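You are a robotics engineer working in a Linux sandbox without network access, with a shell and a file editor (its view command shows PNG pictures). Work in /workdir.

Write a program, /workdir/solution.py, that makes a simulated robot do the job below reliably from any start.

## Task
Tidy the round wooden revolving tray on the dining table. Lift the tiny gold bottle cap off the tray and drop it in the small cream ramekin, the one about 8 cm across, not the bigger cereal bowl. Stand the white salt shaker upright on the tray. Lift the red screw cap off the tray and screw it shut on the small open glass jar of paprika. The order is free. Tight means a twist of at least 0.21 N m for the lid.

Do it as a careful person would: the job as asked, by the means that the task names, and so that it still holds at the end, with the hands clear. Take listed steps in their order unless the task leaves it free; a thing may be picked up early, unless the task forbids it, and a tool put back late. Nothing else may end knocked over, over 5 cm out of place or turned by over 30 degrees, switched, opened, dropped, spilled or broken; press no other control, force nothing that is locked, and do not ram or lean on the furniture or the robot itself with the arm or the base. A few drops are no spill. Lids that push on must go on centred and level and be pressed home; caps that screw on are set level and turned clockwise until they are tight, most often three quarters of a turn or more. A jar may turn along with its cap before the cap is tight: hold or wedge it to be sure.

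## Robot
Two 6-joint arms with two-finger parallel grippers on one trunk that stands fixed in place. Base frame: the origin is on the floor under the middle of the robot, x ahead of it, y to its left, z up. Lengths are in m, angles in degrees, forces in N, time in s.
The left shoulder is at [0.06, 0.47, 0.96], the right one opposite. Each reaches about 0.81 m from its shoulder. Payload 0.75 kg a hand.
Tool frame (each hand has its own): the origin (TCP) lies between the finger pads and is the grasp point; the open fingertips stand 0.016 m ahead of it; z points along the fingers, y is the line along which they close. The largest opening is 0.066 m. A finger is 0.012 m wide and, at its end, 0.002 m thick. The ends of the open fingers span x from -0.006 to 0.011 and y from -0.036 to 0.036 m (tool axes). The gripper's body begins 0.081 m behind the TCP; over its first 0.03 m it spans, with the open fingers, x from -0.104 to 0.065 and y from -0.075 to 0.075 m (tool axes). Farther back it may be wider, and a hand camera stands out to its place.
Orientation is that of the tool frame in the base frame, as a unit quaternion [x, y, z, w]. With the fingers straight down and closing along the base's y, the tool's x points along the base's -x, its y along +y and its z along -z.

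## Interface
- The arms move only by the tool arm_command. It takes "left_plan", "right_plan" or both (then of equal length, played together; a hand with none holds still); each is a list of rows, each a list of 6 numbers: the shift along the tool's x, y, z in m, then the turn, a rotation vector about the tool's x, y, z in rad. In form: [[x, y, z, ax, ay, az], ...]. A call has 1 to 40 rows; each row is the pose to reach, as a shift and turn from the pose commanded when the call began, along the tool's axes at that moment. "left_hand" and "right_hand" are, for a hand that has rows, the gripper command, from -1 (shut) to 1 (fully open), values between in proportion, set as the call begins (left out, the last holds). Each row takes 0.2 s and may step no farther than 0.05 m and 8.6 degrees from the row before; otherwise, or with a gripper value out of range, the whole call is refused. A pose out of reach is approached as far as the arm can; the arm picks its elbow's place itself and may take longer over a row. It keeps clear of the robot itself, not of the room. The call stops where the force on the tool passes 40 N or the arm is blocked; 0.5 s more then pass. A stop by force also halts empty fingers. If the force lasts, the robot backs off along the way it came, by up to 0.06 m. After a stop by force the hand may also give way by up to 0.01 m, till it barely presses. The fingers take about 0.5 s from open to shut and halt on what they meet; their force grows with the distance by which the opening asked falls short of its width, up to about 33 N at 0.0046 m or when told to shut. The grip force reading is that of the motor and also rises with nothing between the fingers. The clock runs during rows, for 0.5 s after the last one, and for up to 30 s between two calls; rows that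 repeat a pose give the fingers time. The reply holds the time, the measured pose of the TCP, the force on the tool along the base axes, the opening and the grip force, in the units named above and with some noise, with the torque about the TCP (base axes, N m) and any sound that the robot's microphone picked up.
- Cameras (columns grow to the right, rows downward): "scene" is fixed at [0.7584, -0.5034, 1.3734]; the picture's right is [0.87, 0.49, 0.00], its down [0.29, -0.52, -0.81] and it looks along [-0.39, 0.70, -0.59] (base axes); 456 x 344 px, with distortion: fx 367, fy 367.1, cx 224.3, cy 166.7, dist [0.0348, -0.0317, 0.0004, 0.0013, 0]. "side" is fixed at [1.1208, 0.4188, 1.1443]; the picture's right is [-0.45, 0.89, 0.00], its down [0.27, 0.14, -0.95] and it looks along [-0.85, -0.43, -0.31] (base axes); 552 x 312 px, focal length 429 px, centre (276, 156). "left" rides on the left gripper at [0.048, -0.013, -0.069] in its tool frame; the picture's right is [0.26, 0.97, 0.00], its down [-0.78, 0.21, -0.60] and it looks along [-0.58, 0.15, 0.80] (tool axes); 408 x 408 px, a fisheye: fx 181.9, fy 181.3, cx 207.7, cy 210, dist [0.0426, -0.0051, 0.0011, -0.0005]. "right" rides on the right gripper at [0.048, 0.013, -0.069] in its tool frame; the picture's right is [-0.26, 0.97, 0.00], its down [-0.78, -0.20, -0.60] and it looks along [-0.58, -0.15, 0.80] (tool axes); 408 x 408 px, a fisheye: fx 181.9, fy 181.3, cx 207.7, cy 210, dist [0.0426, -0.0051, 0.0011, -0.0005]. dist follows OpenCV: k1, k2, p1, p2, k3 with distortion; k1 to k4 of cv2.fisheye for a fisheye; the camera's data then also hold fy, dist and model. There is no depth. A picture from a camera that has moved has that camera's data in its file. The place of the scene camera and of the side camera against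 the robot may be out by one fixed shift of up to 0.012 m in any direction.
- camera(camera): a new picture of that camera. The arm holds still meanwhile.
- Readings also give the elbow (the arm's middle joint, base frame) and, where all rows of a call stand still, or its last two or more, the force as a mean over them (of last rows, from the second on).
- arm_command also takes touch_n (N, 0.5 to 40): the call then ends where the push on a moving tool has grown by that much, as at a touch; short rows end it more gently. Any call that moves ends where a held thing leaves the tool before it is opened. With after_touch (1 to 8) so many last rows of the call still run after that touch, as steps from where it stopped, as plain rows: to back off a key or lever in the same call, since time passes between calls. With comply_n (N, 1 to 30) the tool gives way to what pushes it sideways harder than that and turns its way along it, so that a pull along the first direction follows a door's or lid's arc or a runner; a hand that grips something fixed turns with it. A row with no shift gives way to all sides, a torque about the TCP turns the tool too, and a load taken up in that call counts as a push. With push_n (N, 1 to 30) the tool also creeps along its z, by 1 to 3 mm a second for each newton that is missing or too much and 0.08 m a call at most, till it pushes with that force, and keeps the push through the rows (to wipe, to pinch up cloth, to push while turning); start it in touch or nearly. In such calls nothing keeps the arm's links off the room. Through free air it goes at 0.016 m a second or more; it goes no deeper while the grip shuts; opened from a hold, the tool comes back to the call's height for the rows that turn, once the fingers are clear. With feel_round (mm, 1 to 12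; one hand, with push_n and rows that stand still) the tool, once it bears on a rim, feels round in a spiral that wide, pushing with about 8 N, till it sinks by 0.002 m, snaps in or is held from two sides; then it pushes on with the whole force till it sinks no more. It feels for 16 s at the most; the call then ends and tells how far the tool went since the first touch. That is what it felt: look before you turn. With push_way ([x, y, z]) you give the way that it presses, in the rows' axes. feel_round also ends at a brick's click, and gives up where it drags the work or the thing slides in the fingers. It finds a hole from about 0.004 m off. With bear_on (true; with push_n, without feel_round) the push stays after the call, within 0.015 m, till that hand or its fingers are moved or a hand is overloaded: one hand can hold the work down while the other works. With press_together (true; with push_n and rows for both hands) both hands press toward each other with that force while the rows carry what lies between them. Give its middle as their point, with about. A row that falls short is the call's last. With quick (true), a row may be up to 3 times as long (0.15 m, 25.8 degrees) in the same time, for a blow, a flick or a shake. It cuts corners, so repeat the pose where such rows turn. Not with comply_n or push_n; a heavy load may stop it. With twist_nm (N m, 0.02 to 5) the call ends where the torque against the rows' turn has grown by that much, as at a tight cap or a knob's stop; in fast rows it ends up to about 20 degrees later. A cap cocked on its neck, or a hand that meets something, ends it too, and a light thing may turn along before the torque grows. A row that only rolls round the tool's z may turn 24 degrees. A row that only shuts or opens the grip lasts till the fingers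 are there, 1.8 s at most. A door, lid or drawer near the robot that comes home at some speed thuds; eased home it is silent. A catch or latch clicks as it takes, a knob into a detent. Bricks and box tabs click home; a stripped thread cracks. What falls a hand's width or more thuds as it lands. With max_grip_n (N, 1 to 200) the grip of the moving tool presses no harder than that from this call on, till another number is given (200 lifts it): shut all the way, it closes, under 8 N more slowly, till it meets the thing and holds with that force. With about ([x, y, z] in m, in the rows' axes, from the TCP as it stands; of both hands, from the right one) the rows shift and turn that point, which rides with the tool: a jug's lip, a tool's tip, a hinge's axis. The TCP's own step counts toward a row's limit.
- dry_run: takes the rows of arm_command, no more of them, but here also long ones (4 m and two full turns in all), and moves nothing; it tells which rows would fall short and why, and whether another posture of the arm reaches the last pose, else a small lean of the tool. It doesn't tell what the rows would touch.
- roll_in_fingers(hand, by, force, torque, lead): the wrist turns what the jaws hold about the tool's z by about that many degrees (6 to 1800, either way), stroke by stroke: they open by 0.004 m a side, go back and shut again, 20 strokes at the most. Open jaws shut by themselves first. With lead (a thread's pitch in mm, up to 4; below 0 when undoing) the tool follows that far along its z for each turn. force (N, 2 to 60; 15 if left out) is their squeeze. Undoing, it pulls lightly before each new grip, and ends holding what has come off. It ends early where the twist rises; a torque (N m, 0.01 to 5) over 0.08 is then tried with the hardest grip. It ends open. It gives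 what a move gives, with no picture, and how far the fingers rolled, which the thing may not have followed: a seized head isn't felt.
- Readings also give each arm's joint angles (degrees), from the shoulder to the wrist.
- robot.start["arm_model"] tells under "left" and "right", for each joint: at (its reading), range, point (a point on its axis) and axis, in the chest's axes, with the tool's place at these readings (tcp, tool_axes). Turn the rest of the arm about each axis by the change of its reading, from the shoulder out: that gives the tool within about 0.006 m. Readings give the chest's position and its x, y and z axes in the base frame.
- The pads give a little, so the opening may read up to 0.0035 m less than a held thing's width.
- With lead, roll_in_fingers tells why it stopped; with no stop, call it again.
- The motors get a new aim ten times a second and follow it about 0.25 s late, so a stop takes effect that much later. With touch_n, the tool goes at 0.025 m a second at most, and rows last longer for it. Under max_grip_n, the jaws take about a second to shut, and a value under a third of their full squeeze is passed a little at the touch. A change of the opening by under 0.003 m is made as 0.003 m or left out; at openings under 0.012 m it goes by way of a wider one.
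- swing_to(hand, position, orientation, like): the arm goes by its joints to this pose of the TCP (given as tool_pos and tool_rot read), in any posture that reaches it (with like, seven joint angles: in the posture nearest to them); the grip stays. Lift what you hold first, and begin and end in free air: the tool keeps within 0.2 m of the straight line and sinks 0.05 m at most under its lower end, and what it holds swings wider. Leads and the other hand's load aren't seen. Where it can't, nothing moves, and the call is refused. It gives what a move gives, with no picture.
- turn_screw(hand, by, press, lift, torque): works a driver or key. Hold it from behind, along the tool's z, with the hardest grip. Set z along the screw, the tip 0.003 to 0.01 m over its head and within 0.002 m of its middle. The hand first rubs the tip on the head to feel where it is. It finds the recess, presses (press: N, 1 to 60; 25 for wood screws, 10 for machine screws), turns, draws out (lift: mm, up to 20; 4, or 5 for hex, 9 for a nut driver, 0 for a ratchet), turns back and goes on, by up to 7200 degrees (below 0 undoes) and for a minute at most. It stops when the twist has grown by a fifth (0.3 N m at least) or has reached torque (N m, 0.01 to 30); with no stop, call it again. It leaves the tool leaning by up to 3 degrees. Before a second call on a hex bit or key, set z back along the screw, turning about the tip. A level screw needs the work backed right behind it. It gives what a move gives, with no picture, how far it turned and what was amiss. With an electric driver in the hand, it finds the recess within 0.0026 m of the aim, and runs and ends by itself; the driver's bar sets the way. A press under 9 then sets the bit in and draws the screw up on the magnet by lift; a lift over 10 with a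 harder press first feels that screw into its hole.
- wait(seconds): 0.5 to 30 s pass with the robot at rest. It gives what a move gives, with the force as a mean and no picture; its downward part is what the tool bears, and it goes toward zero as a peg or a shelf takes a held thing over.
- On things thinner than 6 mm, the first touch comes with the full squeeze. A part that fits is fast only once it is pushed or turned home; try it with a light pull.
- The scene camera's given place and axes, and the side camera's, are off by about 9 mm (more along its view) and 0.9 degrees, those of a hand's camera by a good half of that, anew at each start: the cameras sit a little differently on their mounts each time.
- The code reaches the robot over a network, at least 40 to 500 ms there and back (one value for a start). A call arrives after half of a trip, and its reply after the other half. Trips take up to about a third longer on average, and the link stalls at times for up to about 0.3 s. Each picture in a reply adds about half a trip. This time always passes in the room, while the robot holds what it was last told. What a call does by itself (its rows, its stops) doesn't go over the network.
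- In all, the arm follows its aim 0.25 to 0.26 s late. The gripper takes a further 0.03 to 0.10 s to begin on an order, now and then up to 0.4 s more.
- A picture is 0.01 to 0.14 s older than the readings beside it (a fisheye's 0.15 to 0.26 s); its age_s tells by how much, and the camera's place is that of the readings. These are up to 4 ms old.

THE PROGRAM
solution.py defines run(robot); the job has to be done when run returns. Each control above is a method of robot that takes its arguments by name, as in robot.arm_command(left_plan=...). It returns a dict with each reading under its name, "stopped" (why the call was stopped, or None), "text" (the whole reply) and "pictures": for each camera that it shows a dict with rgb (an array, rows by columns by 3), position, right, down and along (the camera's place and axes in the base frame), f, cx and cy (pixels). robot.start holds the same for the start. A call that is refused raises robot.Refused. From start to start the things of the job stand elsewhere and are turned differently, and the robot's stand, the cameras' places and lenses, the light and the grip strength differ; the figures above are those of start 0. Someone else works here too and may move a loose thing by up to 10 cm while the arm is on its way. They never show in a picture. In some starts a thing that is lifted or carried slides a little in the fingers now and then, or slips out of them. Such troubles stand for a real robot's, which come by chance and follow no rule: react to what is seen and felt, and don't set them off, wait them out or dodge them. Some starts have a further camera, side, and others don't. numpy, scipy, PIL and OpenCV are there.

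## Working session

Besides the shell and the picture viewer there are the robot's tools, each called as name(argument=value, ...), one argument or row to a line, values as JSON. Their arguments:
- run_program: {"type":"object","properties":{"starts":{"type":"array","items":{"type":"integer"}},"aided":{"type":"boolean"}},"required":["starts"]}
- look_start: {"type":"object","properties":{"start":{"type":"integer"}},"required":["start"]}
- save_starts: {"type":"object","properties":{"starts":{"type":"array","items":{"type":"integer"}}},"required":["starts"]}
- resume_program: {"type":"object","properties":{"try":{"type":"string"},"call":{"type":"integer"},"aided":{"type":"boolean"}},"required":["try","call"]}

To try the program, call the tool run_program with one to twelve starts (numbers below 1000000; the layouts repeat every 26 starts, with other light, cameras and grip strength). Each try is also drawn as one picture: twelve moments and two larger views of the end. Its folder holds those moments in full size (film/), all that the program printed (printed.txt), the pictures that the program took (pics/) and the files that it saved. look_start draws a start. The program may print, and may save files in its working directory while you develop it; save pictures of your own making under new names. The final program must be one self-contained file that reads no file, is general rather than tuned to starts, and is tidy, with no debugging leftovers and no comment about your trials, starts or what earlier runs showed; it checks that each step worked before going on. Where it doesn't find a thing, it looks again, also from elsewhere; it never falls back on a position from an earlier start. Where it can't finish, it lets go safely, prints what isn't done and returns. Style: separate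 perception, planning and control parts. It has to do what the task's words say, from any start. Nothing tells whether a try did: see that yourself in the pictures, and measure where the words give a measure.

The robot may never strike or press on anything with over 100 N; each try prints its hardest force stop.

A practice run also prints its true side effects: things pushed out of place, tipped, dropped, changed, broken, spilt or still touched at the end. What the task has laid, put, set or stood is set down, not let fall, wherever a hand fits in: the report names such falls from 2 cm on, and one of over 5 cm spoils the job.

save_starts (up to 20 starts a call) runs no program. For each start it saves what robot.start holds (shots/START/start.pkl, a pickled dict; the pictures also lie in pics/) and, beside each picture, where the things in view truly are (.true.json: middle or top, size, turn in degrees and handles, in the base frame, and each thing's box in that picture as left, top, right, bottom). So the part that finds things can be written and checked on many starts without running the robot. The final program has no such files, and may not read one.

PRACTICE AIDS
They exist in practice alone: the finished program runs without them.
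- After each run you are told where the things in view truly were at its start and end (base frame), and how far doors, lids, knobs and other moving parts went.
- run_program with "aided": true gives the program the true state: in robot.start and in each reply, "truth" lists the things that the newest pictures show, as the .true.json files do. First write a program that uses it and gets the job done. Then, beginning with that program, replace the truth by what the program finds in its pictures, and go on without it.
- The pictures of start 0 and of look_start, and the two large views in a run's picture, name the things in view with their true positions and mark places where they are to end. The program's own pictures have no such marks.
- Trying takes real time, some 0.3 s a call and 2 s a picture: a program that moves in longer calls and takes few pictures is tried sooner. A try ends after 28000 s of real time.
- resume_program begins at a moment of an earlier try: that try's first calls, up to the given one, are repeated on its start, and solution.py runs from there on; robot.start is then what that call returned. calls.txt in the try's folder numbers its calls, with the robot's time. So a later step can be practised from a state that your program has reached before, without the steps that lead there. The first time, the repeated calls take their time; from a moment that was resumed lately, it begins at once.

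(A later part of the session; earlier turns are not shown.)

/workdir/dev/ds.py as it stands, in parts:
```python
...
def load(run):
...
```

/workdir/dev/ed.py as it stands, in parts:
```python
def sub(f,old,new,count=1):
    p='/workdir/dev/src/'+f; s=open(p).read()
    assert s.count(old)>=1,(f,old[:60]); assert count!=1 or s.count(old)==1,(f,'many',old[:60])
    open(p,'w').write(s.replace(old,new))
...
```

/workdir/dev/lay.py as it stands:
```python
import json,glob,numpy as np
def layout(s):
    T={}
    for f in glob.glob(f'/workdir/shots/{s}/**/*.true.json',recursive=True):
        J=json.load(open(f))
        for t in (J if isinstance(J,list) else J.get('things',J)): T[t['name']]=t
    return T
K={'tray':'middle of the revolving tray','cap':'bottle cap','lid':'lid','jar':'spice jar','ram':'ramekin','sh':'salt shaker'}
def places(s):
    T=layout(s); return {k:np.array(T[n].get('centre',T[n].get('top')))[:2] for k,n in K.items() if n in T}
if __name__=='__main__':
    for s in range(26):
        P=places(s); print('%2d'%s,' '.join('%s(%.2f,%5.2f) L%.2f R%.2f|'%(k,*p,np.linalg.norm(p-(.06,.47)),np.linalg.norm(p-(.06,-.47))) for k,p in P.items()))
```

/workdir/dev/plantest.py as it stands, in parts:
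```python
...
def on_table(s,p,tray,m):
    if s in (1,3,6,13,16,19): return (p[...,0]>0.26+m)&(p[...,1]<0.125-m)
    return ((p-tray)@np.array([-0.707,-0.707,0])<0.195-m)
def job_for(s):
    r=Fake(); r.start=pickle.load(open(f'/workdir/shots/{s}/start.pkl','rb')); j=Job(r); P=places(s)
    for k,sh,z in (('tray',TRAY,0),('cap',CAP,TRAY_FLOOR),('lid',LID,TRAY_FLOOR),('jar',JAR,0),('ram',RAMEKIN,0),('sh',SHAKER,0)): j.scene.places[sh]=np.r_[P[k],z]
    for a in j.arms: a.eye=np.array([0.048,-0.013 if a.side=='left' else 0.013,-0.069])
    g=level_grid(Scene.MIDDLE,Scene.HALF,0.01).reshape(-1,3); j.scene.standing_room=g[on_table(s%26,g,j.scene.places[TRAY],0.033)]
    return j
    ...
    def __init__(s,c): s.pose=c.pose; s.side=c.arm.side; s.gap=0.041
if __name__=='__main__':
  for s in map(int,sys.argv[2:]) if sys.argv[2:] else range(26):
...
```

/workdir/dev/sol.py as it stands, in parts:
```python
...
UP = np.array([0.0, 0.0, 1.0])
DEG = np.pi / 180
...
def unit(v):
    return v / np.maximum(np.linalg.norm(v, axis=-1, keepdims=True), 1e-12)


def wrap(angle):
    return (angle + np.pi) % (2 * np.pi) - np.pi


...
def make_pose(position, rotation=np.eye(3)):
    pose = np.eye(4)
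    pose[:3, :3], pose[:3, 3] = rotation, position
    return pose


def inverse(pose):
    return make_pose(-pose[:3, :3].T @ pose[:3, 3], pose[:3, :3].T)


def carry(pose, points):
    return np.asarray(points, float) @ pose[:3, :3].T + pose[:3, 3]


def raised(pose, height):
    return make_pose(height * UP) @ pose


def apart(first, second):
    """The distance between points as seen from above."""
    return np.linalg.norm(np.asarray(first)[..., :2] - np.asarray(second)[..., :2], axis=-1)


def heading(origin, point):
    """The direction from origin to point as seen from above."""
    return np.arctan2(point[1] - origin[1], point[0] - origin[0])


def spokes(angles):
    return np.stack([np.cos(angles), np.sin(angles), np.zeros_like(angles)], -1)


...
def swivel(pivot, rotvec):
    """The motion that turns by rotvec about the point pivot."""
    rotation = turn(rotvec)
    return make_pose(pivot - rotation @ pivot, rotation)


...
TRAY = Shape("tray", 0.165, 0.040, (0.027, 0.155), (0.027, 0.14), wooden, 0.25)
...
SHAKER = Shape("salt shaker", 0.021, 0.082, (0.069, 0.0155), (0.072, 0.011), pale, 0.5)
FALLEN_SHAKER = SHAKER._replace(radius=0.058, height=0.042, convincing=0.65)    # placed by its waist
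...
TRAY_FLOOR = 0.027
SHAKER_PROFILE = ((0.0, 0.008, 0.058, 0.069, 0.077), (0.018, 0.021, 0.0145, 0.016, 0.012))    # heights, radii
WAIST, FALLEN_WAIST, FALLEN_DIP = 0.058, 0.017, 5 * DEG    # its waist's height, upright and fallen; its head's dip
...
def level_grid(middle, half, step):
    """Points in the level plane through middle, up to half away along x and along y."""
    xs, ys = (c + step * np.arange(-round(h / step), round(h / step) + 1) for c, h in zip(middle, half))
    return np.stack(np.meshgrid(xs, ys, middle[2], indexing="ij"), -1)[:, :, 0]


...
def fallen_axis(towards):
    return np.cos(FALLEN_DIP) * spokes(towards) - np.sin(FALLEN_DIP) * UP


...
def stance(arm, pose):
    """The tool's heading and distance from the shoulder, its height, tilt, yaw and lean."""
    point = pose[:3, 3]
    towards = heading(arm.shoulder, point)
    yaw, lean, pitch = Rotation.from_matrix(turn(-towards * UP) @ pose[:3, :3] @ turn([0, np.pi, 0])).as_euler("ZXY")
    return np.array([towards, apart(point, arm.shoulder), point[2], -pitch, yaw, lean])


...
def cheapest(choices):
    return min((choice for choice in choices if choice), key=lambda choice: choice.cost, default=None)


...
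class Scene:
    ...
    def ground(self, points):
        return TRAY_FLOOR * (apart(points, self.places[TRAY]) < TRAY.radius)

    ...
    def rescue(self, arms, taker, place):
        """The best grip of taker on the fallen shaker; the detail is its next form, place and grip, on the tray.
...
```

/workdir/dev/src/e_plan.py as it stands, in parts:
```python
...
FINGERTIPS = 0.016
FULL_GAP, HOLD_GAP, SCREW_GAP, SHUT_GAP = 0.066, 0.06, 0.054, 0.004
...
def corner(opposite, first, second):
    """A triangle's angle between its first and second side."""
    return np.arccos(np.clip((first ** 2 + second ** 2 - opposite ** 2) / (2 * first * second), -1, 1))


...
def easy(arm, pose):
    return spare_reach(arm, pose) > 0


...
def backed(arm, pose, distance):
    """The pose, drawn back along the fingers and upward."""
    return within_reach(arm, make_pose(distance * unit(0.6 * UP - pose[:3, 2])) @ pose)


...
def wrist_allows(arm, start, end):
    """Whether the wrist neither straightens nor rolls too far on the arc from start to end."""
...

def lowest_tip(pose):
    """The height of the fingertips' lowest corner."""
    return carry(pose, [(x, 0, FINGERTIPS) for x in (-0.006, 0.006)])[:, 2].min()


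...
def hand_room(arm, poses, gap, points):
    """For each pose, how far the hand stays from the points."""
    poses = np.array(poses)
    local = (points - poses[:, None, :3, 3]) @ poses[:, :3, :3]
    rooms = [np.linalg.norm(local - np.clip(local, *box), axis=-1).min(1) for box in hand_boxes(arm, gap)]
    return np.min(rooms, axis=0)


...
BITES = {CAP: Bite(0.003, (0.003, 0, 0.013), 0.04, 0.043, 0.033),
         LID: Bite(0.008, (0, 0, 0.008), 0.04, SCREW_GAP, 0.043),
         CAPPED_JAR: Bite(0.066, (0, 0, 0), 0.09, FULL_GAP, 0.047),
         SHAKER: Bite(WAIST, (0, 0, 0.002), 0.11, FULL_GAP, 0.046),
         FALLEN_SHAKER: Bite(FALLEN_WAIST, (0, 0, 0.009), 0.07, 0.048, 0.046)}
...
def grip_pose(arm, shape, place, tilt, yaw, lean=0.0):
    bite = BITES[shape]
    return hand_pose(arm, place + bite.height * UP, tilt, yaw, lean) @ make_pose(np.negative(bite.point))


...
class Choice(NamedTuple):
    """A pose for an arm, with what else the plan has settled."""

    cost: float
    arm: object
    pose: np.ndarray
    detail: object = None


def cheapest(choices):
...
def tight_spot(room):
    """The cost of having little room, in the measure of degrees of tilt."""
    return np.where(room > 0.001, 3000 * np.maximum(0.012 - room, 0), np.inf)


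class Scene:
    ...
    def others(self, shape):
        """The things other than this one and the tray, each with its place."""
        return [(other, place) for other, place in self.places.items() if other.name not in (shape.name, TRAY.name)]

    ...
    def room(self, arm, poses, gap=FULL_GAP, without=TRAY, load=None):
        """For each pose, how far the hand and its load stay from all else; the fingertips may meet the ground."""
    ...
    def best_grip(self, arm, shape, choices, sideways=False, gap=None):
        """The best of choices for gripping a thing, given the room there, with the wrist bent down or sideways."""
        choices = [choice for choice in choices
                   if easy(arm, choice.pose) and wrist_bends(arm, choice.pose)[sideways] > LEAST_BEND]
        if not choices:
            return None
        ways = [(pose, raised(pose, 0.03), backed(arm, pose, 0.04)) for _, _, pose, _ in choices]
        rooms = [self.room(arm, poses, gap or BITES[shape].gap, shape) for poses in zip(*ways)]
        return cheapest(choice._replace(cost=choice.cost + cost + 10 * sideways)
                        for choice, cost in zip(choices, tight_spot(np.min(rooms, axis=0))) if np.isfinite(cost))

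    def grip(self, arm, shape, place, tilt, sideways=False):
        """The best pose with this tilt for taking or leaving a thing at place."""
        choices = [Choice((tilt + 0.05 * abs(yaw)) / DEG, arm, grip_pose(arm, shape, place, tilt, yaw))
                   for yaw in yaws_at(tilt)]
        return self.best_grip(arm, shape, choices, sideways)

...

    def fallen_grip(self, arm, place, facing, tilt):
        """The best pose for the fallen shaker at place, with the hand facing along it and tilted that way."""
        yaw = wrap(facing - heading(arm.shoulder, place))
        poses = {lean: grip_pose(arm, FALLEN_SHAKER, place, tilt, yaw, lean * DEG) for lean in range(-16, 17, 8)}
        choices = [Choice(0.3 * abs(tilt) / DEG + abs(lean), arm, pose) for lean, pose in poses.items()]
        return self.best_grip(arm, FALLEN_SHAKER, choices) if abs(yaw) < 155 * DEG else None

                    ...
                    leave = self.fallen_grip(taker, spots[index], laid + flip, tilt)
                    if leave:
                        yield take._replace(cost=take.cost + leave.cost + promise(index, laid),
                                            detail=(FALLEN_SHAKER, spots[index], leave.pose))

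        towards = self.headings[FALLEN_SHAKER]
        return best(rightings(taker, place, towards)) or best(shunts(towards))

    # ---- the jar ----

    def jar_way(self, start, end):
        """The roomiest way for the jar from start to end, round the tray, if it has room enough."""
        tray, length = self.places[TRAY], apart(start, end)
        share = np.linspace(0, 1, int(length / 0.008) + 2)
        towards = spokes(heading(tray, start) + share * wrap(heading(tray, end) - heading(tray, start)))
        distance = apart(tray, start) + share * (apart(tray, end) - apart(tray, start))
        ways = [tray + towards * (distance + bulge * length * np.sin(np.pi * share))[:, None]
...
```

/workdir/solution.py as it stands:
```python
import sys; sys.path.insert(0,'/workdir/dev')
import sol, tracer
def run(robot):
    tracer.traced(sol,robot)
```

```bash
cd /workdir; cat dev/src/c_cam.py
```

```text
# ======================================================================================
# Perception: cameras and calibration
# ======================================================================================

class View:
    """A picture with its camera's lens and place."""

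    FINGER_TIP = np.array([(x, y, 0.018) for x in (-0.004, 0.005) for y in (-0.002, 0.005)])
    FINGER_ROOT = np.array([(x, y, -0.055) for x in (-0.026, 0.025) for y in (-0.001, 0.04)])

    def __init__(self, picture):
        self.rgb = np.ascontiguousarray(picture["rgb"])
        self.pose = make_pose(picture["position"], from_axes([picture[k] for k in ("right", "down", "along")]))
        self.focal = np.array([picture["f"], picture.get("fy", picture["f"])], float)
        self.centre = np.array([picture["cx"], picture["cy"]], float)
        self.fisheye = picture.get("model") == "fisheye"
        self.dist = np.array(picture.get("dist", np.zeros(5)), float)
        self.clear = np.ones(self.rgb.shape[:2], np.uint8)    # 1 where the hand hides nothing

    @property
    def eye(self):
        return self.pose[:3, 3]

    def _bend(self, angle):
        return 1 + sum(k * angle ** (2 * i + 2) for i, k in enumerate(self.dist))

    def project(self, points):
        local = (np.asarray(points, float) - self.eye) @ self.pose[:3, :3]
        if self.fisheye:
            radius = np.hypot(local[..., 0], local[..., 1]) + 1e-12
            angle = np.minimum(np.arctan2(radius, local[..., 2]), 1.6)
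            flat = local[..., :2] * (angle * self._bend(angle) / radius)[..., None]
        else:
            k1, k2, p1, p2, k3 = self.dist
            x, y = np.moveaxis(np.clip(local[..., :2] / np.maximum(local[..., 2:], 1e-6), -1.2, 1.2), -1, 0)
            r2 = x * x + y * y
            gain = 1 + r2 * (k1 + r2 * (k2 + r2 * k3))
            flat = np.stack([x * gain + 2 * p1 * x * y + p2 * (r2 + 2 * x * x),
                             y * gain + p1 * (r2 + 2 * y * y) + 2 * p2 * x * y], -1)
        return flat * self.focal + self.centre

    def bearings(self, pixels):
        """Unit rays through the pixels of a hand camera, along the camera's own axes."""
        flat = (np.asarray(pixels, float) - self.centre) / self.focal
        angle = bent = np.linalg.norm(flat, axis=-1, keepdims=True) + 1e-12
        for _ in range(8):
            angle = bent / self._bend(angle)
        return np.concatenate([flat * np.sin(angle) / bent, np.cos(angle)], -1)

    def hide_hand(self, tool, gap, loaded):
        """Blanks out a hand camera's dark border, its own hand and, if loaded, a small thing between the fingers."""
        rays = self.bearings(np.moveaxis(np.indices(self.clear.shape)[::-1], 0, -1))
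        self.clear[(rays[..., 2] < 0.47) | (rays @ self.pose[:3, :3].T @ tool[:3, 2] < 0.25)] = 0
        share = np.linspace(0, 1, 30)[:, None, None]
        finger = (1 - share) * self.FINGER_TIP + share * self.FINGER_ROOT + (0, gap / 2, 0)
        pieces = [piece * (1, mirror, 1) for piece in np.hstack([finger[:-1], finger[1:]]) for mirror in (1, -1)]
        if loaded:
            pieces.append(np.vstack([circle(height * UP, gap / 2 + 0.003) for height in (gap - 0.042, 0.018)]))
        for piece in pieces:
            corners = np.round(self.project(carry(tool, piece))).astype(np.int32)
            cv2.fillConvexPoly(self.clear, cv2.convexHull(corners), 0)

    def balance(self, gains):
        """Scales the colours; one that was too bright for the camera stays the brightest."""
        scaled = self.rgb * gains
        self.rgb = np.where(self.rgb > 250, scaled.max(-1, keepdims=True), scaled).clip(0, 255).astype(np.uint8)

    def sample(self, points):
        """The colours seen at a grid of points, and whether each is in clear view."""
        columns, rows = np.moveaxis(self.project(points).astype(np.float32), -1, 0)
        return (cv2.remap(self.rgb, columns, rows, cv2.INTER_LINEAR),
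                cv2.remap(self.clear, columns, rows, cv2.INTER_NEAREST).astype(np.float32))


class Calibration:
    """What the readings get wrong: each joint's zero, each hand camera's mount and colours, the table's height.

    Features matched between the hand cameras' pictures must be seen along rays that meet, and
    those on the table top must meet in one level plane.
    """

    SPREAD = np.r_[np.tile([2 * DEG] * 6 + [0.004] * 3 + [0.35 * DEG] * 3, 2), 0.01]
    USUAL_TABLE_HEIGHT = 0.75
    FINGER_TINT = np.array([1.18, 1.0, 0.92])    # dark grey in warm light

    def __init__(self, chains):
        self.chains = chains
        self.values = np.zeros(len(self.SPREAD))
        self.gains = dict.fromkeys(SIDES, 1.0)                      # of each hand camera's colours
        self.length_errors = dict.fromkeys(SIDES, 0.0)              # how much longer each hand has proved by touch
        self.level_errors = {side: np.zeros(3) for side in SIDES}   # how far off each is reckoned when it is held level

    def _of(self, side):
        return self.values[12 * SIDES.index(side):][:12]

    def zeros(self, side):
        return self._of(side)[:6]

    @property
    def table(self):
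        """The table frame's origin in the base frame."""
        return (self.USUAL_TABLE_HEIGHT + self.values[-1]) * UP

    def felt(self, side, error):
        """Takes in that the fingertips, at a touch, were reckoned too high by error."""
        self.length_errors[side] = np.clip(self.length_errors[side] + error, -0.012, 0.012)

    def _shift(self, side, pose):
        return self.table + self.level_errors[side] * (1 - pose[2, 2] ** 2)

    def _hand_pose(self, side, angles):
        pose = self.chains[side].forward(angles + self.zeros(side))[0]
        return make_pose(-self._shift(side, pose)) @ pose

    def tool_pose(self, side, angles):
        return self._hand_pose(side, angles) @ make_pose(self.length_errors[side] * UP)

    def chain_pose(self, side, pose):
        """Where the arm's chain ends, in the base frame, when the tool truly stands at pose."""
        return make_pose(self._shift(side, pose)) @ pose @ make_pose(-self.length_errors[side] * UP)

    def camera_pose(self, side, angles, read_pose):
        mount = inverse(self.chains[side].forward(angles)[0]) @ read_pose
        return self._hand_pose(side, angles) @ nudged(mount, self._of(side)[6:])

    def fit(self, shots):
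        """Fits to shots, a list of (side, joint angles, view as read); gives the agreeing matches' count."""
        self.gains = {side: self._gains([view.rgb for own, _, view in shots if own == side]) for side in SIDES}
        features = [self._features(view) for _, _, view in shots]
        for gate, scales in ((0.2, (0.06, 0.04, 0.02, 0.01, 0.006, 0.004, 0.003)), (0.02, (0.003,) + (0.002,) * 5)):
            matches = self._match(features, self._poses(shots), gate)
            for scale in scales:
                self._improve(shots, matches, scale, with_table=gate < 0.1)
        return int((np.abs(self._misfit(shots, matches)[0]) < 0.004).sum())

    def _gains(self, pictures):
        """What undoes a strong colour cast in one camera's pictures; the fingers are what stays dark in them all."""
        brightest = np.max(pictures, axis=(0, 3))
        fingers = np.mean(pictures, axis=0)[(brightest > 20) & (brightest < 120)].mean(0)
        cast = np.log(fingers / fingers[1] / self.FINGER_TINT)
        return np.exp(-cast * ramp(np.linalg.norm(cast), 0.1, 0.25))

    def _poses(self, shots):
        return np.array([self.camera_pose(side, angles, view.pose) for side, angles, view in shots])

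    @staticmethod
    def _features(view):
        lit = (cv2.medianBlur(view.rgb.max(2), 9) > 60).astype(np.uint8)
        sift = cv2.SIFT_create(1200, contrastThreshold=0.008, edgeThreshold=8, enable_precise_upscale=True)
        points, looks = sift.detectAndCompute(cv2.cvtColor(view.rgb, cv2.COLOR_RGB2GRAY),
                                              cv2.erode(lit, np.ones((7, 7), np.uint8)))
        if len(points) < 2:
            return np.zeros((0, 3)), np.zeros((0, 128))
        return view.bearings([p.pt for p in points]), np.sqrt(looks / looks.sum(1, keepdims=True))

    @staticmethod
    def _match(features, poses, gate):
        found = [np.zeros((0, 8))]
        for i, j in itertools.combinations(range(len(poses)), 2):
            (rays_i, looks_i), (rays_j, looks_j) = features[i], features[j]
            if not (len(rays_i) and len(rays_j)):
                continue
            planes = unit(np.cross(rays_i @ poses[i, :3, :3].T, poses[j, :3, 3] - poses[i, :3, 3]))
            unlike = np.sqrt(np.maximum(0, 2 - 2 * looks_i @ looks_j.T))
            unlike[np.abs(planes @ poses[j, :3, :3] @ rays_j.T) > gate] = 9
            best, second = np.partition(unlike, 1, axis=1)[:, :2].T
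            mate = unlike.argmin(1)
            keep = (best < 0.8 * second) & (best < 0.45) & (unlike.argmin(0)[mate] == np.arange(len(mate)))
            keep &= np.linalg.norm(rays_i - rays_j[mate], axis=1) > 0.02    # else it rides with the hand
            found.append(np.c_[np.tile([i, j], (keep.sum(), 1)), rays_i[keep], rays_j[mate[keep]]])
        return np.vstack(found)

    def _misfit(self, shots, matches):
        """For each match, as angles: by how much its rays miss each other, and miss on the table top."""
        poses = self._poses(shots)
        first, second = poses[matches[:, 0].astype(int)], poses[matches[:, 1].astype(int)]
        u = np.einsum("nij,nj->ni", first[:, :3, :3], matches[:, 2:5])
        v = np.einsum("nij,nj->ni", second[:, :3, :3], matches[:, 5:8])
        base = second[:, :3, 3] - first[:, :3, 3]
        across_u, across_v = np.cross(base, u), np.cross(base, v)
        miss = (across_u * v).sum(1) / np.sqrt((across_u ** 2 + across_v ** 2).sum(1) + 1e-12)
        on_table = u * (first[:, 2, 3] / np.maximum(-u[:, 2], 1e-3))[:, None]
        along = (np.cross(unit(on_table - base), v) * unit(across_u)).sum(1) / 2
        return miss, np.where((u[:, 2] < -0.5) & (v[:, 2] < -0.5), along, 1.0)

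    def _improve(self, shots, matches, scale, with_table):
        misfit = np.concatenate(self._misfit(shots, matches))
        weight = 1 / (1 + (misfit / scale) ** 2) ** 2
        weight[len(matches):] *= weight[:len(matches)] * with_table
        weight /= (3 * scale) ** 2
        slopes = np.zeros((len(misfit), len(self.values)))
        for k in range(len(self.values)):
            self.values[k] += 1e-6
            slopes[:, k] = (np.concatenate(self._misfit(shots, matches)) - misfit) / 1e-6
            self.values[k] -= 1e-6
        normal = slopes.T @ (slopes * weight[:, None]) + np.diag(self.SPREAD ** -2)
        self.values -= np.linalg.solve(normal, slopes.T @ (weight * misfit) + self.values / self.SPREAD ** 2)
```

```bash
cd /workdir; cat > /tmp/falls.py <<'E'
import glob,pickle,numpy as np,re
for f in sorted(glob.glob('/workdir/runs/0[2-4]*/trace.txt')):
    run=f.split('/')[-2]; src=open(f[:-9]+'solution.py').read()[:60]
    t=open(f).read()
    if 'dev:' in src: continue
    ev=[int(m[1]) for m in re.finditer(r'\[(\d+) [\d.]+s\] arm.*left the tool.*\n.*TROUBLE in (?:bring|land|set_down|let_go)',t)]
    if not ev: continue
    D=pickle.load(open(f[:-9]+'log.pkl','rb'))['log']
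    def tr(i,step):
        while 0<=i<len(D):
            for x in D[i][2].get('truth') or []:
                if x['name']=='salt shaker': return x
            i+=step
    T=[x for x in D[0][2].get('truth') or [] if 'revolving' in x['name'] and 'middle' in x['name']]
    for e in ev:
        a=tr(e-3,-1); b=tr(e+6,1); m=tr(e,1)
        if not a or not b: continue
        pa,pb=np.array(a['centre']),np.array(b['centre'])
        if np.linalg.norm(pa-pb)<0.002: continue
        d=[np.hypot(pb[0]-0.06,pb[1]-y) for y in (0.47,-0.47)]
        print(run,e,'from',pa,'to',pb,'tilt',b.get('tilt'),'L%.2f R%.2f'%tuple(d),'tray',T[0]['top'][:2] if T else '')
E
python3 /tmp/falls.py; python3 - <<'E'
import sys; sys.path.insert(0,'/workdir/dev')
from plantest import *
j=job_for(0); a=j.arms[0]; print(a.chain.hand_length,a.chain.upper_arm,a.chain.forearm,a.least_slope/DEG)
for s in range(26):
    P=places(s); print(s,np.round(P['sh'],3),np.round(P['tray'],3),'R%.2f L%.2f'%(apart(np.r_[P['sh'],0],j.arms[1].shoulder),apart(np.r_[P['sh'],0],j.arms[0].shoulder)),'d%.2f'%apart(P['sh'],P['tray']))
E
```

```text
032_start108 217 from [ 0.626 -0.173  0.791] to [ 0.625 -0.142  0.791] tilt 0 L0.83 R0.65 tray [0.551, 0.085]
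034_start166 239 from [ 0.542 -0.068  0.791] to [0.592 0.014 0.768] tilt 95 L0.70 R0.72 tray [0.436, 0.201]
040_start195 222 from [ 0.422 -0.445  0.791] to [ 0.426 -0.443  0.791] tilt 0 L0.98 R0.37 tray [0.45, -0.202]
040_start195 248 from [ 0.426 -0.443  0.791] to [ 0.435 -0.412  0.791] tilt 0 L0.96 R0.38 tray [0.45, -0.202]
040_start195 288 from [ 0.367 -0.383  0.791] to [ 0.374 -0.393  0.791] tilt 0 L0.92 R0.32 tray [0.45, -0.202]
041_start211 231 from [ 0.39  -0.441  0.791] to [ 0.393 -0.441  0.791] tilt 0 L0.97 R0.33 tray [0.45, -0.227]
045_start175 267 from [ 0.432 -0.359  0.791] to [ 0.463 -0.424  0.768] tilt 95 L0.98 R0.41 tray [0.45, -0.16]
045_start215 212 from [ 0.643 -0.113  0.791] to [ 0.687 -0.057  0.768] tilt 95 L0.82 R0.75 tray [0.501, 0.135]
045_start226 221 from [ 0.583 -0.158  0.791] to [ 0.585 -0.15   0.791] tilt 0 L0.81 R0.61 tray [0.578, 0.058]
045_start228 280 from [ 0.586 -0.171  0.791] to [ 0.587 -0.147  0.791] tilt 0 L0.81 R0.62 tray [0.488, 0.148]
048_start11 289 from [ 0.668 -0.131  0.809] to [-0.127 -0.224  0.018] tilt 95 L0.72 R0.31 tray [0.521, 0.186]
048_start232 207 from [ 0.588 -0.079  0.791] to [0.609 0.023 0.768] tilt 95 L0.71 R0.74 tray [0.47, 0.167]
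048_start239 286 from [ 0.626 -0.15   0.791] to [ 0.729 -0.172  0.768] tilt 95 L0.93 R0.73 tray [0.586, 0.05]
0.19971301910491462 0.305869596396896 0.30005189551142647 9.477857234070568
0 [ 0.64 -0.13] [0.58 0.05] R0.67 L0.84 d0.20
1 [ 0.42 -0.41] [ 0.45 -0.19] R0.37 L0.95 d0.22
2 [ 0.6  -0.11] [0.5  0.13] R0.65 L0.79 d0.26
3 [ 0.39 -0.44] [ 0.45 -0.23] R0.33 L0.97 d0.22
4 [ 0.63 -0.17] [0.55 0.09] R0.64 L0.86 d0.27
5 [ 0.63 -0.15] [0.59 0.05] R0.65 L0.84 d0.20
6 [ 0.44 -0.48] [ 0.45 -0.24] R0.38 L1.02 d0.24
7 [ 0.64 -0.11] [0.5  0.14] R0.68 L0.82 d0.29
8 [ 0.64 -0.13] [0.54 0.1 ] R0.67 L0.83 d0.25
9 [ 0.57 -0.12] [0.51 0.12] R0.62 L0.78 d0.25
10 [ 0.54 -0.07] [0.44 0.2 ] R0.63 L0.72 d0.29
11 [ 0.58 -0.08] [0.52 0.19] R0.65 L0.76 d0.28
12 [ 0.56 -0.06] [0.51 0.13] R0.65 L0.73 d0.19
13 [ 0.42 -0.45] [ 0.45 -0.2 ] R0.36 L0.98 d0.24
14 [ 0.63 -0.2 ] [0.59 0.04] R0.63 L0.88 d0.25
15 [0.58 0.01] [0.46 0.17] R0.71 L0.70 d0.20
16 [ 0.33 -0.45] [ 0.45 -0.21] R0.27 L0.96 d0.27
17 [ 0.63 -0.14] [0.59 0.05] R0.65 L0.84 d0.20
18 [ 0.58 -0.16] [0.58 0.06] R0.61 L0.82 d0.22
19 [ 0.43 -0.36] [ 0.45 -0.16] R0.39 L0.91 d0.20
20 [ 0.55 -0.12] [0.49 0.15] R0.60 L0.77 d0.28
21 [ 0.53 -0.03] [0.47 0.24] R0.64 L0.69 d0.28
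22 [ 0.57 -0.14] [0.48 0.15] R0.61 L0.80 d0.31
23 [ 0.57 -0.07] [0.48 0.16] R0.65 L0.74 d0.25
24 [ 0.59 -0.08] [0.47 0.17] R0.66 L0.76 d0.27
25 [ 0.61 -0.16] [0.5  0.13] R0.64 L0.84 d0.31
```

```bash
cd /workdir/dev; cat > rescuetest.py <<'E'
from plantest import *
rng=np.random.default_rng(int(sys.argv[1])); res=[]
A=[s for s in range(26) if s not in (1,3,6,13,16,19)]
def case():
    s=int(rng.choice(A if rng.random()<0.9 else (1,3,6,13,16,19))); j=job_for(s); S=j.scene; T=S.places[TRAY]; sh=S.places.pop(SHAKER)
    del S.places[LID]; del S.places[CAP]; S.places[CAPPED_JAR]=S.places.pop(JAR)
    while True:
        a=rng.uniform(-np.pi,np.pi); h=a+rng.normal(0,1.0)
        c=sh+unit(T-sh)*rng.uniform(0.0,0.08)+spokes(np.array(a))*rng.uniform(0.04,0.11); p=c+0.017*spokes(np.array(h))
        ends=np.array([p+k*spokes(np.array(h)) for k in (-0.058,-0.02,0.02)]); dd=apart(ends,T)
        if (dd.min()>0.185 or dd.max()<0.135) and on_table(s,ends,T,0.005).all(): break
    p[2]=S.ground(p); return s,j,p,h
if __name__=='__main__':
  for k in range(int(sys.argv[2])):
    s,j,p,h=case(); S=j.scene; T=S.places[TRAY]; o=[]; t=time.time(); R=min(j.arms,key=lambda a:apart(a.shoulder,p))
    head='%2d rim%3.0f x%4.0f L%.2f R%.2f'%(s,1000*apart(p,T)-165,wrap(h-heading(R.shoulder,p))/DEG,*[apart(p-0.017*spokes(np.array(h)),a.shoulder) for a in j.arms]); ok=0
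    for step in range(4):
        S.put(FALLEN_SHAKER,p); S.headings[FALLEN_SHAKER]=h; c=cheapest(S.rescue(j.arms,a,p) for a in j.arms)
        if not c: o.append('NONE'); break
        shape,goal,pose=c.detail[:3]; a=stance(c.arm,c.pose)/DEG; b=stance(c.arm,pose)/DEG
        sk=wrap(2*(heading((0,0),c.pose[:3,1])-np.pi/2-h))/2/DEG; al=(carry(c.pose,BITES[FALLEN_SHAKER].point)-p)@spokes(np.array(h))
        o.append('%s t%.0f y%.0f l%.0f s%.0f a%.0f >y%.0f o%.0f'%(c.arm.side[0],*a[3:],sk,1000*al,b[4],1000*apart(goal,T)))
        if shape is SHAKER: ok=1; break
        M=pose@inverse(c.pose); ax=M[:3,:3]@spokes(np.array(h+rng.uniform(0.3,1)*sk*DEG)); h=np.arctan2(ax[1],ax[0]); p=np.r_[carry(M,p+0.017*UP)[:2],TRAY_FLOOR]
    res.append(ok); print(head,' | '.join(o),'%.0fs'%(time.time()-t),flush=True)
  print(np.mean(res))
E
(timeout 560 python3 rescuetest.py 1 40 > /tmp/r1.txt &  timeout 560 python3 rescuetest.py 2 40 > /tmp/r2.txt; wait); cat /tmp/r1.txt /tmp/r2.txt
```

```text
21 rim183 x -73 L0.74 R0.62 NONE 1s
25 rim 61 x -21 L0.73 R0.59 r t40 y-21 l-8 s-0 a0 >y1 o80 | l t-35 y102 l0 s0 a0 >y15 o0 3s
 9 rim 47 x  91 L0.79 R0.72 NONE 0s
25 rim 56 x 149 L0.73 R0.61 r t-35 y148 l0 s0 a0 >y-40 o57 0s
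12 rim-92 x 131 L0.61 R0.67 l t-35 y131 l0 s0 a0 >y15 o0 2s
17 rim 62 x -21 L0.89 R0.74 NONE 0s
21 rim 27 x  58 L0.61 R0.68 NONE 0s
21 rim177 x -21 L0.77 R0.68 NONE 0s
19 rim132 x-176 L0.98 R0.35 r t0 y4 l0 s0 a0 >y-135 o80 | r t-35 y45 l0 s-0 a0 >y15 o40 49s
22 rim211 x -65 L0.85 R0.60 r t40 y-66 l0 s0 a0 >y3 o57 | l t-35 y102 l0 s-0 a0 >y15 o0 4s
15 rim 40 x 164 L0.66 R0.62 r t30 y-16 l8 s0 a0 >y-24 o80 | l t0 y-107 l0 s0 a0 >y43 o80 | l t-35 y42 l0 s0 a0 >y15 o40 66s
11 rim 37 x 124 L0.74 R0.74 NONE 0s
21 rim144 x -40 L0.73 R0.69 NONE 0s
25 rim140 x 116 L0.82 R0.58 r t-35 y116 l0 s0 a0 >y-40 o57 0s
24 rim 62 x  54 L0.73 R0.74 NONE 0s
15 rim 78 x 116 L0.75 R0.77 NONE 0s
25 rim139 x -99 L0.83 R0.67 NONE 0s
 8 rim113 x 170 L0.88 R0.70 r t40 y-10 l0 s0 a0 >y-25 o80 | l t-35 y-106 l0 s0 a0 >y-40 o80 5s
 4 rim152 x -81 L0.90 R0.66 NONE 0s
10 rim206 x -72 L0.79 R0.63 r t40 y-72 l16 s0 a0 >y2 o80 | l t-35 y102 l0 s0 a-0 >y15 o57 6s
21 rim 73 x  64 L0.68 R0.74 NONE 0s
 4 rim110 x -87 L0.87 R0.72 NONE 0s
18 rim 78 x 163 L0.85 R0.61 r t30 y-17 l0 s0 a0 >y-20 o80 | l t-35 y-106 l8 s0 a0 >y-40 o40 4s
22 rim188 x -35 L0.85 R0.65 r t40 y-35 l0 s0 a0 >y3 o57 | l t-35 y102 l0 s0 a0 >y15 o0 3s
 5 rim 33 x -18 L0.85 R0.70 NONE 0s
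 7 rim 77 x -22 L0.77 R0.66 r t40 y-23 l-0 s0 a0 >y1 o80 | l t-35 y102 l0 s-0 a0 >y15 o0 3s
18 rim 89 x -68 L0.87 R0.66 r t40 y-54 l8 s15 a0 >y-20 o80 | l t0 y69 l-8 s0 a0 >y73 o80 | l t-20 y73 l-16 s0 a0 >y15 o0 9s
17 rim 48 x  -9 L0.87 R0.70 NONE 0s
 7 rim 85 x-146 L0.77 R0.66 r t-35 y-145 l0 s0 a0 >y-40 o57 0s
 2 rim 97 x 161 L0.77 R0.61 r t30 y-19 l0 s0 a0 >y40 o80 | r t-35 y-140 l16 s0 a0 >y-40 o57 44s
22 rim145 x -19 L0.82 R0.68 r t40 y-19 l0 s0 a0 >y3 o57 | l t-35 y102 l0 s0 a0 >y15 o0 3s
15 rim-116 x  92 L0.55 R0.76 l t-35 y91 l0 s0 a0 >y15 o40 1s
 9 rim125 x -54 L0.83 R0.68 r t40 y-40 l8 s15 a0 >y2 o80 | l t-35 y94 l0 s-0 a0 >y15 o0 3s
11 rim113 x  24 L0.81 R0.76 NONE 0s
14 rim127 x-141 L0.93 R0.67 r t-35 y-141 l0 s0 a0 >y15 o0 0s
22 rim132 x -34 L0.80 R0.67 r t40 y-34 l0 s-0 a0 >y3 o57 | l t-35 y102 l0 s-0 a0 >y15 o0 3s
 2 rim122 x  -8 L0.82 R0.68 r t40 y-8 l0 s-0 a0 >y1 o80 | l t-35 y102 l0 s-0 a0 >y15 o0 3s
17 rim 78 x-122 L0.86 R0.64 r t-35 y-122 l0 s0 a0 >y15 o0 0s
25 rim 46 x  81 L0.78 R0.70 NONE 0s
 8 rim155 x-169 L0.90 R0.68 r t40 y11 l0 s0 a0 >y-25 o80 | l t-35 y-106 l0 s0 a0 >y-40 o80 4s
0.575
 4 rim 85 x -25 L0.86 R0.73 NONE 0s
 8 rim142 x -91 L0.84 R0.59 r t-35 y-90 l8 s0 a0 >y-30 o40 0s
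25 rim126 x -62 L0.83 R0.74 NONE 0s
 9 rim 67 x  49 L0.79 R0.66 r t40 y50 l-8 s0 a0 >y2 o80 | l t-35 y102 l0 s-0 a-0 >y15 o0 3s
 8 rim-89 x 168 L0.68 R0.69 l t30 y-12 l0 s-0 a0 >y-77 o80 | l t-35 y102 l0 s0 a0 >y15 o0 7s
23 rim150 x-106 L0.77 R0.58 r t-35 y-106 l0 s0 a0 >y-35 o57 0s
 2 rim 73 x  18 L0.79 R0.77 NONE 0s
 0 rim 40 x 161 L0.82 R0.62 r t30 y-19 l16 s0 a0 >y40 o80 | r t-35 y-140 l16 s-0 a0 >y15 o0 5s
18 rim-95 x 120 L0.74 R0.73 NONE 0s
24 rim 90 x-132 L0.71 R0.62 r t-35 y-132 l0 s0 a0 >y-35 o57 0s
 0 rim-140 x 113 L0.70 R0.73 l t50 y-52 l16 s15 a0 >y-58 o80 | l t-35 y122 l0 s-0 a0 >y-35 o40 2s
10 rim132 x -46 L0.73 R0.67 r t40 y-46 l8 s0 a0 >y2 o80 | l t-35 y102 l0 s-0 a-0 >y15 o57 5s
12 rim 99 x-163 L0.80 R0.65 r t40 y17 l0 s0 a0 >y-28 o80 | r t-35 y152 l-16 s-0 a0 >y-40 o57 53s
 7 rim 61 x  48 L0.79 R0.73 NONE 0s
10 rim165 x-135 L0.74 R0.60 r t-35 y-135 l0 s0 a0 >y-35 o80 0s
15 rim-60 x-135 L0.58 R0.68 r t-35 y127 l-16 s0 a0 >y-35 o57 53s
15 rim-94 x-131 L0.58 R0.76 l t0 y-131 l0 s0 a0 >y43 o80 | l t-35 y42 l0 s0 a0 >y15 o40 52s
24 rim 89 x  -4 L0.74 R0.65 r t40 y-4 l0 s0 a0 >y2 o57 | l t-35 y102 l0 s0 a0 >y15 o0 2s
24 rim100 x   7 L0.77 R0.73 NONE 0s
 5 rim 91 x-106 L0.86 R0.63 r t-35 y-106 l16 s0 a0 >y15 o0 0s
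 8 rim 94 x  14 L0.86 R0.74 NONE 0s
 1 rim 91 x-123 L0.98 R0.37 r t-0 y-123 l0 s0 a0 >y48 o80 | r t-35 y48 l0 s0 a0 >y15 o40 62s
 9 rim 76 x  18 L0.81 R0.72 NONE 0s
10 rim153 x-178 L0.74 R0.62 r t40 y17 l16 s15 a0 >y-28 o80 | r t-35 y146 l-16 s-0 a0 >y-35 o80 70s
 4 rim 86 x 143 L0.82 R0.59 r t-35 y142 l0 s0 a0 >y15 o0 0s
20 rim143 x -56 L0.79 R0.61 r t40 y-56 l-0 s-0 a0 >y-1 o80 | l t-35 y102 l0 s0 a0 >y15 o0 3s
 8 rim168 x-133 L0.91 R0.68 r t-35 y-133 l8 s0 a0 >y-30 o40 0s
22 rim115 x  -9 L0.79 R0.66 r t40 y-9 l0 s0 a0 >y3 o57 | l t-35 y102 l0 s0 a0 >y15 o0 3s
 4 rim129 x  -2 L0.90 R0.70 r t50 y-18 l-8 s-15 a0 >y-21 o40 | l t-30 y80 l-16 s0 a0 >y15 o0 2s
11 rim 24 x  60 L0.70 R0.71 NONE 0s
 5 rim-57 x 140 L0.75 R0.67 r t-35 y140 l0 s0 a0 >y15 o0 0s
 4 rim108 x-114 L0.85 R0.65 r t-35 y-114 l16 s0 a0 >y15 o0 0s
10 rim154 x -63 L0.72 R0.57 r t-20 y-62 l16 s0 a0 >y35 o57 0s
11 rim 64 x  77 L0.76 R0.75 NONE 0s
15 rim-112 x  92 L0.55 R0.73 l t-35 y91 l0 s0 a0 >y15 o40 1s
12 rim-69 x  36 L0.64 R0.78 l t30 y36 l0 s-0 a0 >y43 o80 | l t-30 y42 l-8 s-0 a0 >y15 o0 23s
21 rim 46 x 124 L0.65 R0.68 l t-10 y139 l-16 s15 a0 >y35 o80 | l t-35 y25 l0 s-0 a0 >y15 o57 52s
19 rim-98 x -17 L0.80 R0.49 r t0 y-17 l0 s0 a0 >y45 o80 | r t-35 y45 l0 s0 a0 >y15 o40 56s
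15 rim 80 x   2 L0.74 R0.70 r t50 y17 l0 s15 a-0 >y4 o40 | l t-35 y96 l-0 s-0 a0 >y15 o40 4s
 2 rim125 x-164 L0.83 R0.69 r t40 y16 l0 s0 a0 >y36 o57 | r t-35 y-144 l16 s-0 a0 >y-40 o57 51s
0.75
```

```bash
cd /workdir/dev; cp -r src src_048; cat ed.py; cat > /tmp/e1.py <<'E'
from ed import *
f='e_plan.py'
sub(f,'''    pose: np.ndarray
    detail: object = None
''','''    pose: np.ndarray
    detail: object = None
    gap: float = FULL_GAP    # how far the fingers open for a grip
''')
sub(f,'''        if not choices:
            return None
        ways = [(pose, raised(pose, 0.03), backed(arm, pose, 0.04)) for _, _, pose, _ in choices]
        rooms = [self.room(arm, poses, gap or BITES[shape].gap, shape) for poses in zip(*ways)]
        return cheapest(choice._replace(cost=choice.cost + cost + 10 * sideways)
''','''        if not choices:
            return None
        gap = gap or BITES[shape].gap
        ways = [(choice.pose, raised(choice.pose, 0.03), backed(arm, choice.pose, 0.04)) for choice in choices]
        rooms = [self.room(arm, poses, gap, shape) for poses in zip(*ways)]
        return cheapest(choice._replace(cost=choice.cost + cost + 10 * sideways, gap=gap)
''')
s=open('/workdir/dev/src/'+f).read()
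a=s.index('    def fallen_grip('); b=s.index('    # ---- the jar ----')
new='''    def fallen_grip(self, arm, place, towards, tilt, skews=(0,), alongs=(0,)):
        """The best grip on the fallen shaker, facing its head or askew of that, at its waist or along from there."""
        axis, choices = fallen_axis(towards), []
        for skew, along, lean in itertools.product(skews, alongs, np.arange(-24, 25, 8)):
            yaw = wrap(towards + skew * DEG - heading(arm.shoulder, place))
            pose = grip_pose(arm, FALLEN_SHAKER, place + along * axis, tilt, yaw, lean * DEG)
            if abs(yaw) < 155 * DEG and easy(arm, pose):
                cost = 0.3 * abs(tilt) / DEG + abs(lean) + 2 * min(abs(skew), abs(abs(skew) - 180)) + 400 * abs(along)
                choices.append(Choice(cost, arm, pose))
        skin = fallen_skin(place, towards)

        def straddling(gap):
            rooms = [hand_room(arm, [backed(arm, choice.pose, distance) for choice in choices], gap, skin)
                     for distance in (0.0, 0.012)]
            return [choice._replace(cost=choice.cost + cost) for choice, cost in
                    zip(choices, tight_spot(np.min(rooms, axis=0) - 0.002) / 2)
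                    if np.isfinite(cost) and lowest_tip(choice.pose, gap) > place[2] + 0.001]

        gaps = (0.048, 0.057, FULL_GAP) if choices else ()
        return cheapest(self.best_grip(arm, FALLEN_SHAKER, straddling(gap), gap=gap) for gap in gaps)

    def rescue(self, arms, taker, place):
        """The best grip of taker on the fallen shaker; the detail is its next form, place and grip, on the tray.

        A hand that leans over its head can stand it up by tilting. Else it is laid where one of arms gets at it so.
        """
        middle = self.places[TRAY] + TRAY_FLOOR * UP
        spots = sorted(level_grid(middle, (0.08, 0.08), 0.04).reshape(-1, 3), key=lambda spot: apart(spot, middle))[:13]
        for other, taken in self.others(SHAKER):
            spots = [spot for spot in spots if apart(spot, taken) > 0.07 + other.radius]

        @functools.cache
        def stands(arm, tilt):
            return [(spot, leave) for spot in spots for sideways in (False, True)
                    if (leave := self.grip(arm, SHAKER, spot, tilt + 90 * DEG + FALLEN_DIP, sideways))]

        def best(choices):
            return next((choice for choice in sorted(choices, key=lambda choice: choice.cost)
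                         if wrist_allows(choice.arm, raised(choice.pose, 0.06), choice.detail[2])), None)

        def rightings(arm, place, towards):
            for tilt in np.arange(-35, -19, 5) * DEG:
                take = stands(arm, tilt) and self.fallen_grip(arm, place, towards, tilt)
                for spot, leave in stands(arm, tilt) if take else ():
                    yield take._replace(cost=take.cost + leave.cost + 200 * apart(spot, middle),
                                        detail=(SHAKER, spot, leave.pose))

        @functools.cache
        def promise(index, towards):
            nearest = min(apart(spots[index], arm.shoulder) for arm in arms)
            return 100 * nearest + (500 if any(best(rightings(arm, spots[index], towards)) for arm in arms) else 700)

        def shunts(towards):
            takes = [self.fallen_grip(taker, place, towards, tilt, flip + np.arange(-33, 34, 11), ALONG)
                     for flip in (0, 180) for tilt in np.array([-30, -15, 0, 15, 30, 40, 46, 52, 57]) * DEG]
            for take in sorted(filter(None, takes), key=lambda take: take.cost)[:6]:
                facing = heading((0, 0), take.pose[:3, 1]) - np.pi / 2
                aligned = towards + wrap(2 * (facing - towards)) / 2    # the closing fingers turn it their way
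                for index, laid in itertools.product(range(len(spots)), np.arange(0, 360, 20) * DEG):
                    pose = make_pose(spots[index] - place) @ swivel(place, (laid - aligned) * UP) @ take.pose
                    leave = abs(stance(taker, pose)[4]) < 155 * DEG and self.best_grip(
                        taker, FALLEN_SHAKER, [take._replace(pose=pose)], gap=take.gap)
                    if leave:
                        yield take._replace(cost=leave.cost + promise(index, laid),
                                            detail=(FALLEN_SHAKER, spots[index], pose))

        towards = self.headings[FALLEN_SHAKER]
        return best(rightings(taker, place, towards)) or best(shunts(towards))

'''
open('/workdir/dev/src/'+f,'w').write(s[:a]+new.replace('ALONG','(0.012, 0, -0.022, -0.044)')+s[b:])
sub(f,'''def lowest_tip(pose):
    """The height of the fingertips' lowest corner."""
    return carry(pose, [(x, 0, FINGERTIPS) for x in (-0.006, 0.006)])[:, 2].min()
''','''def lowest_tip(pose, gap=0.0):
    """The height of the fingertips' lowest corner."""
    return carry(pose, list(itertools.product((-0.006, 0.006), (-gap / 2, gap / 2), [FINGERTIPS])))[:, 2].min()


def fallen_skin(place, towards):
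    """Points all over the fallen salt shaker."""
    axis, aside = fallen_axis(towards), spokes(towards + np.pi / 2)
    ring = spokes(np.arange(0, 360, 20) * DEG)[:, :2] @ (aside, np.cross(axis, aside))
    return np.vstack([place + FALLEN_WAIST * UP + (height - WAIST) * axis + np.interp(height, *SHAKER_PROFILE) * ring
                      for height in np.arange(0.002, 0.08, 0.006)])
''')
E
PYTHONPATH=/workdir/dev:$PYTHONPATH python3 /tmp/e1.py; ./build.sh; (timeout 570 python3 rescuetest.py 1 40 > /tmp/r1.txt &  timeout 570 python3 rescuetest.py 2 40 > /tmp/r2.txt; wait); cat /tmp/r1.txt /tmp/r2.txt | cut -c1-150
```

```text
def sub(f,old,new,count=1):
    p='/workdir/dev/src/'+f; s=open(p).read()
    assert s.count(old)>=1,(f,old[:60]); assert count!=1 or s.count(old)==1,(f,'many',old[:60])
    open(p,'w').write(s.replace(old,new))
def span(f,a,b,new):
    p='/workdir/dev/src/'+f; s=open(p).read(); i=s.index(a); j=s.index(b,i+1)
    open(p,'w').write(s[:i]+new+s[j:])
21 rim183 x -73 L0.74 R0.62 l t46 y12 l0 s-1 a-44 >y140 o80 | l t-35 y135 l8 s0 a0 >y15 o57 49s
25 rim 64 x  20 L0.75 R0.60 r t40 y21 l0 s0 a12 >y-14 o57 | l t-30 y82 l0 s0 a0 >y15 o0 7s
 6 rim 76 x 157 L0.99 R0.32 r t0 y-23 l0 s0 a0 >y-137 o80 | r t-35 y43 l-0 s0 a0 >y15 o57 107s
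14 rim104 x-107 L0.92 R0.71 r t52 y40 l-16 s-31 a-22 >y50 o80 | l t30 y-34 l0 s0 a0 >y-57 o80 | r t-35 y-148 l8 s0 a0 >y15 o0 10s
 9 rim 43 x -28 L0.76 R0.68 NONE 2s
22 rim 51 x  45 L0.75 R0.70 r t40 y45 l-8 s-3 a-44 >y42 o80 | l t-35 y144 l8 s-0 a0 >y15 o0 10s
 7 rim 43 x 156 L0.70 R0.61 r t30 y-24 l8 s0 a12 >y-31 o80 | r t-35 y150 l-8 s-0 a0 >y-40 o57 57s
23 rim111 x -59 L0.77 R0.72 r t40 y-37 l16 s25 a-44 >y-25 o80 | l t-35 y65 l0 s0 a0 >y15 o0 9s
12 rim-94 x 154 L0.63 R0.69 l t-35 y154 l0 s-0 a0 >y15 o0 5s
24 rim162 x-134 L0.78 R0.61 r t-35 y-133 l0 s0 a0 >y-35 o57 1s
17 rim-54 x  13 L0.79 R0.76 r t52 y14 l0 s-1 a-44 >y33 o57 | l t-35 y118 l0 s0 a0 >y-40 o0 5s
 4 rim100 x  -6 L0.88 R0.72 r t46 y-6 l0 s0 a-22 >y7 o57 | l t-35 y97 l0 s0 a0 >y15 o0 7s
15 rim-98 x 128 L0.57 R0.78 l t-35 y127 l0 s0 a0 >y15 o40 1s
10 rim127 x-103 L0.72 R0.68 l t40 y-20 l0 s1 a-44 >y146 o80 | l t-35 y141 l8 s0 a0 >y15 o57 63s
 8 rim109 x-115 L0.84 R0.66 r t-35 y-115 l16 s-0 a0 >y-30 o40 1s
16 rim120 x -55 L1.00 R0.32 r t0 y-55 l0 s-0 a0 >y20 o80 | r t-35 y20 l0 s0 a0 >y15 o80 104s
 5 rim111 x-100 L0.87 R0.61 r t-35 y-100 l8 s0 a0 >y15 o0 1s
 6 rim131 x -26 L1.07 R0.39 r t0 y-26 l0 s0 a0 >y23 o80 | r t-35 y23 l0 s-0 a0 >y15 o57 104s
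 4 rim 85 x -25 L0.86 R0.73 r t40 y-25 l16 s1 a-44 >y7 o80 | l t-35 y102 l0 s0 a0 >y15 o0 6s
 8 rim123 x -72 L0.86 R0.68 r t-30 y130 l-16 s26 a-44 >y142 o80 | l t-20 y50 l-8 s-0 a0 >y15 o40 6s
 3 rim 76 x -44 L1.01 R0.43 r t0 y-44 l0 s0 a0 >y22 o80 | r t-35 y22 l0 s0 a0 >y15 o57 109s
12 rim-129 x 167 L0.58 R0.71 l t0 y-13 l0 s0 a0 >y-137 o80 | l t-30 y42 l-8 s-0 a0 >y15 o0 56s
10 rim120 x-172 L0.69 R0.60 NONE 3s
 5 rim-49 x  11 L0.78 R0.77 NONE 1s
23 rim122 x-104 L0.78 R0.73 NONE 1s
17 rim 37 x 105 L0.78 R0.57 r t-20 y105 l-16 s0 a0 >y15 o0 1s
22 rim 88 x  86 L0.74 R0.58 r t-25 y86 l-8 s0 a0 >y15 o0 32s
 2 rim161 x -89 L0.84 R0.66 r t15 y-78 l24 s15 a-44 >y-37 o57 | l t-20 y55 l-8 s-0 a0 >y40 o57 7s
21 rim 44 x  77 L0.66 R0.76 r t52 y-16 l0 s-11 a-44 >y21 o57 | l t-35 y117 l0 s0 a0 >y15 o57 7s
 9 rim-92 x 116 L0.64 R0.69 l t-35 y116 l-8 s-0 a0 >y15 o0 3s
16 rim 67 x -15 L0.95 R0.31 r t0 y-15 l0 s0 a0 >y20 o80 | r t-35 y20 l0 s0 a0 >y15 o80 106s
 0 rim 97 x-120 L0.86 R0.61 r t-35 y-120 l0 s0 a0 >y15 o0 1s
 4 rim176 x -53 L0.90 R0.61 r t40 y-54 l0 s0 a0 >y-14 o80 | l t-35 y83 l-8 s0 a0 >y15 o0 7s
25 rim168 x -72 L0.87 R0.74 NONE 1s
11 rim 28 x-138 L0.63 R0.63 l t52 y64 l0 s21 a12 >y72 o57 | l t-0 y-111 l0 s0 a0 >y37 o80 | l t-35 y36 l0 s0 a0 >y15 o0 95s
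23 rim110 x -46 L0.75 R0.62 r t46 y-46 l0 s0 a0 >y-2 o80 | l t-35 y102 l0 s-0 a0 >y15 o0 7s
24 rim 48 x  95 L0.73 R0.70 NONE 1s
21 rim 26 x  70 L0.59 R0.65 l t52 y71 l0 s-4 a-44 >y94 o57 | l t-35 y87 l0 s-0 a0 >y15 o57 62s
22 rim 53 x -26 L0.71 R0.63 r t40 y-26 l8 s0 a0 >y-17 o57 | l t-35 y82 l-0 s0 a0 >y15 o0 8s
 5 rim 29 x 141 L0.80 R0.61 NONE 3s
```

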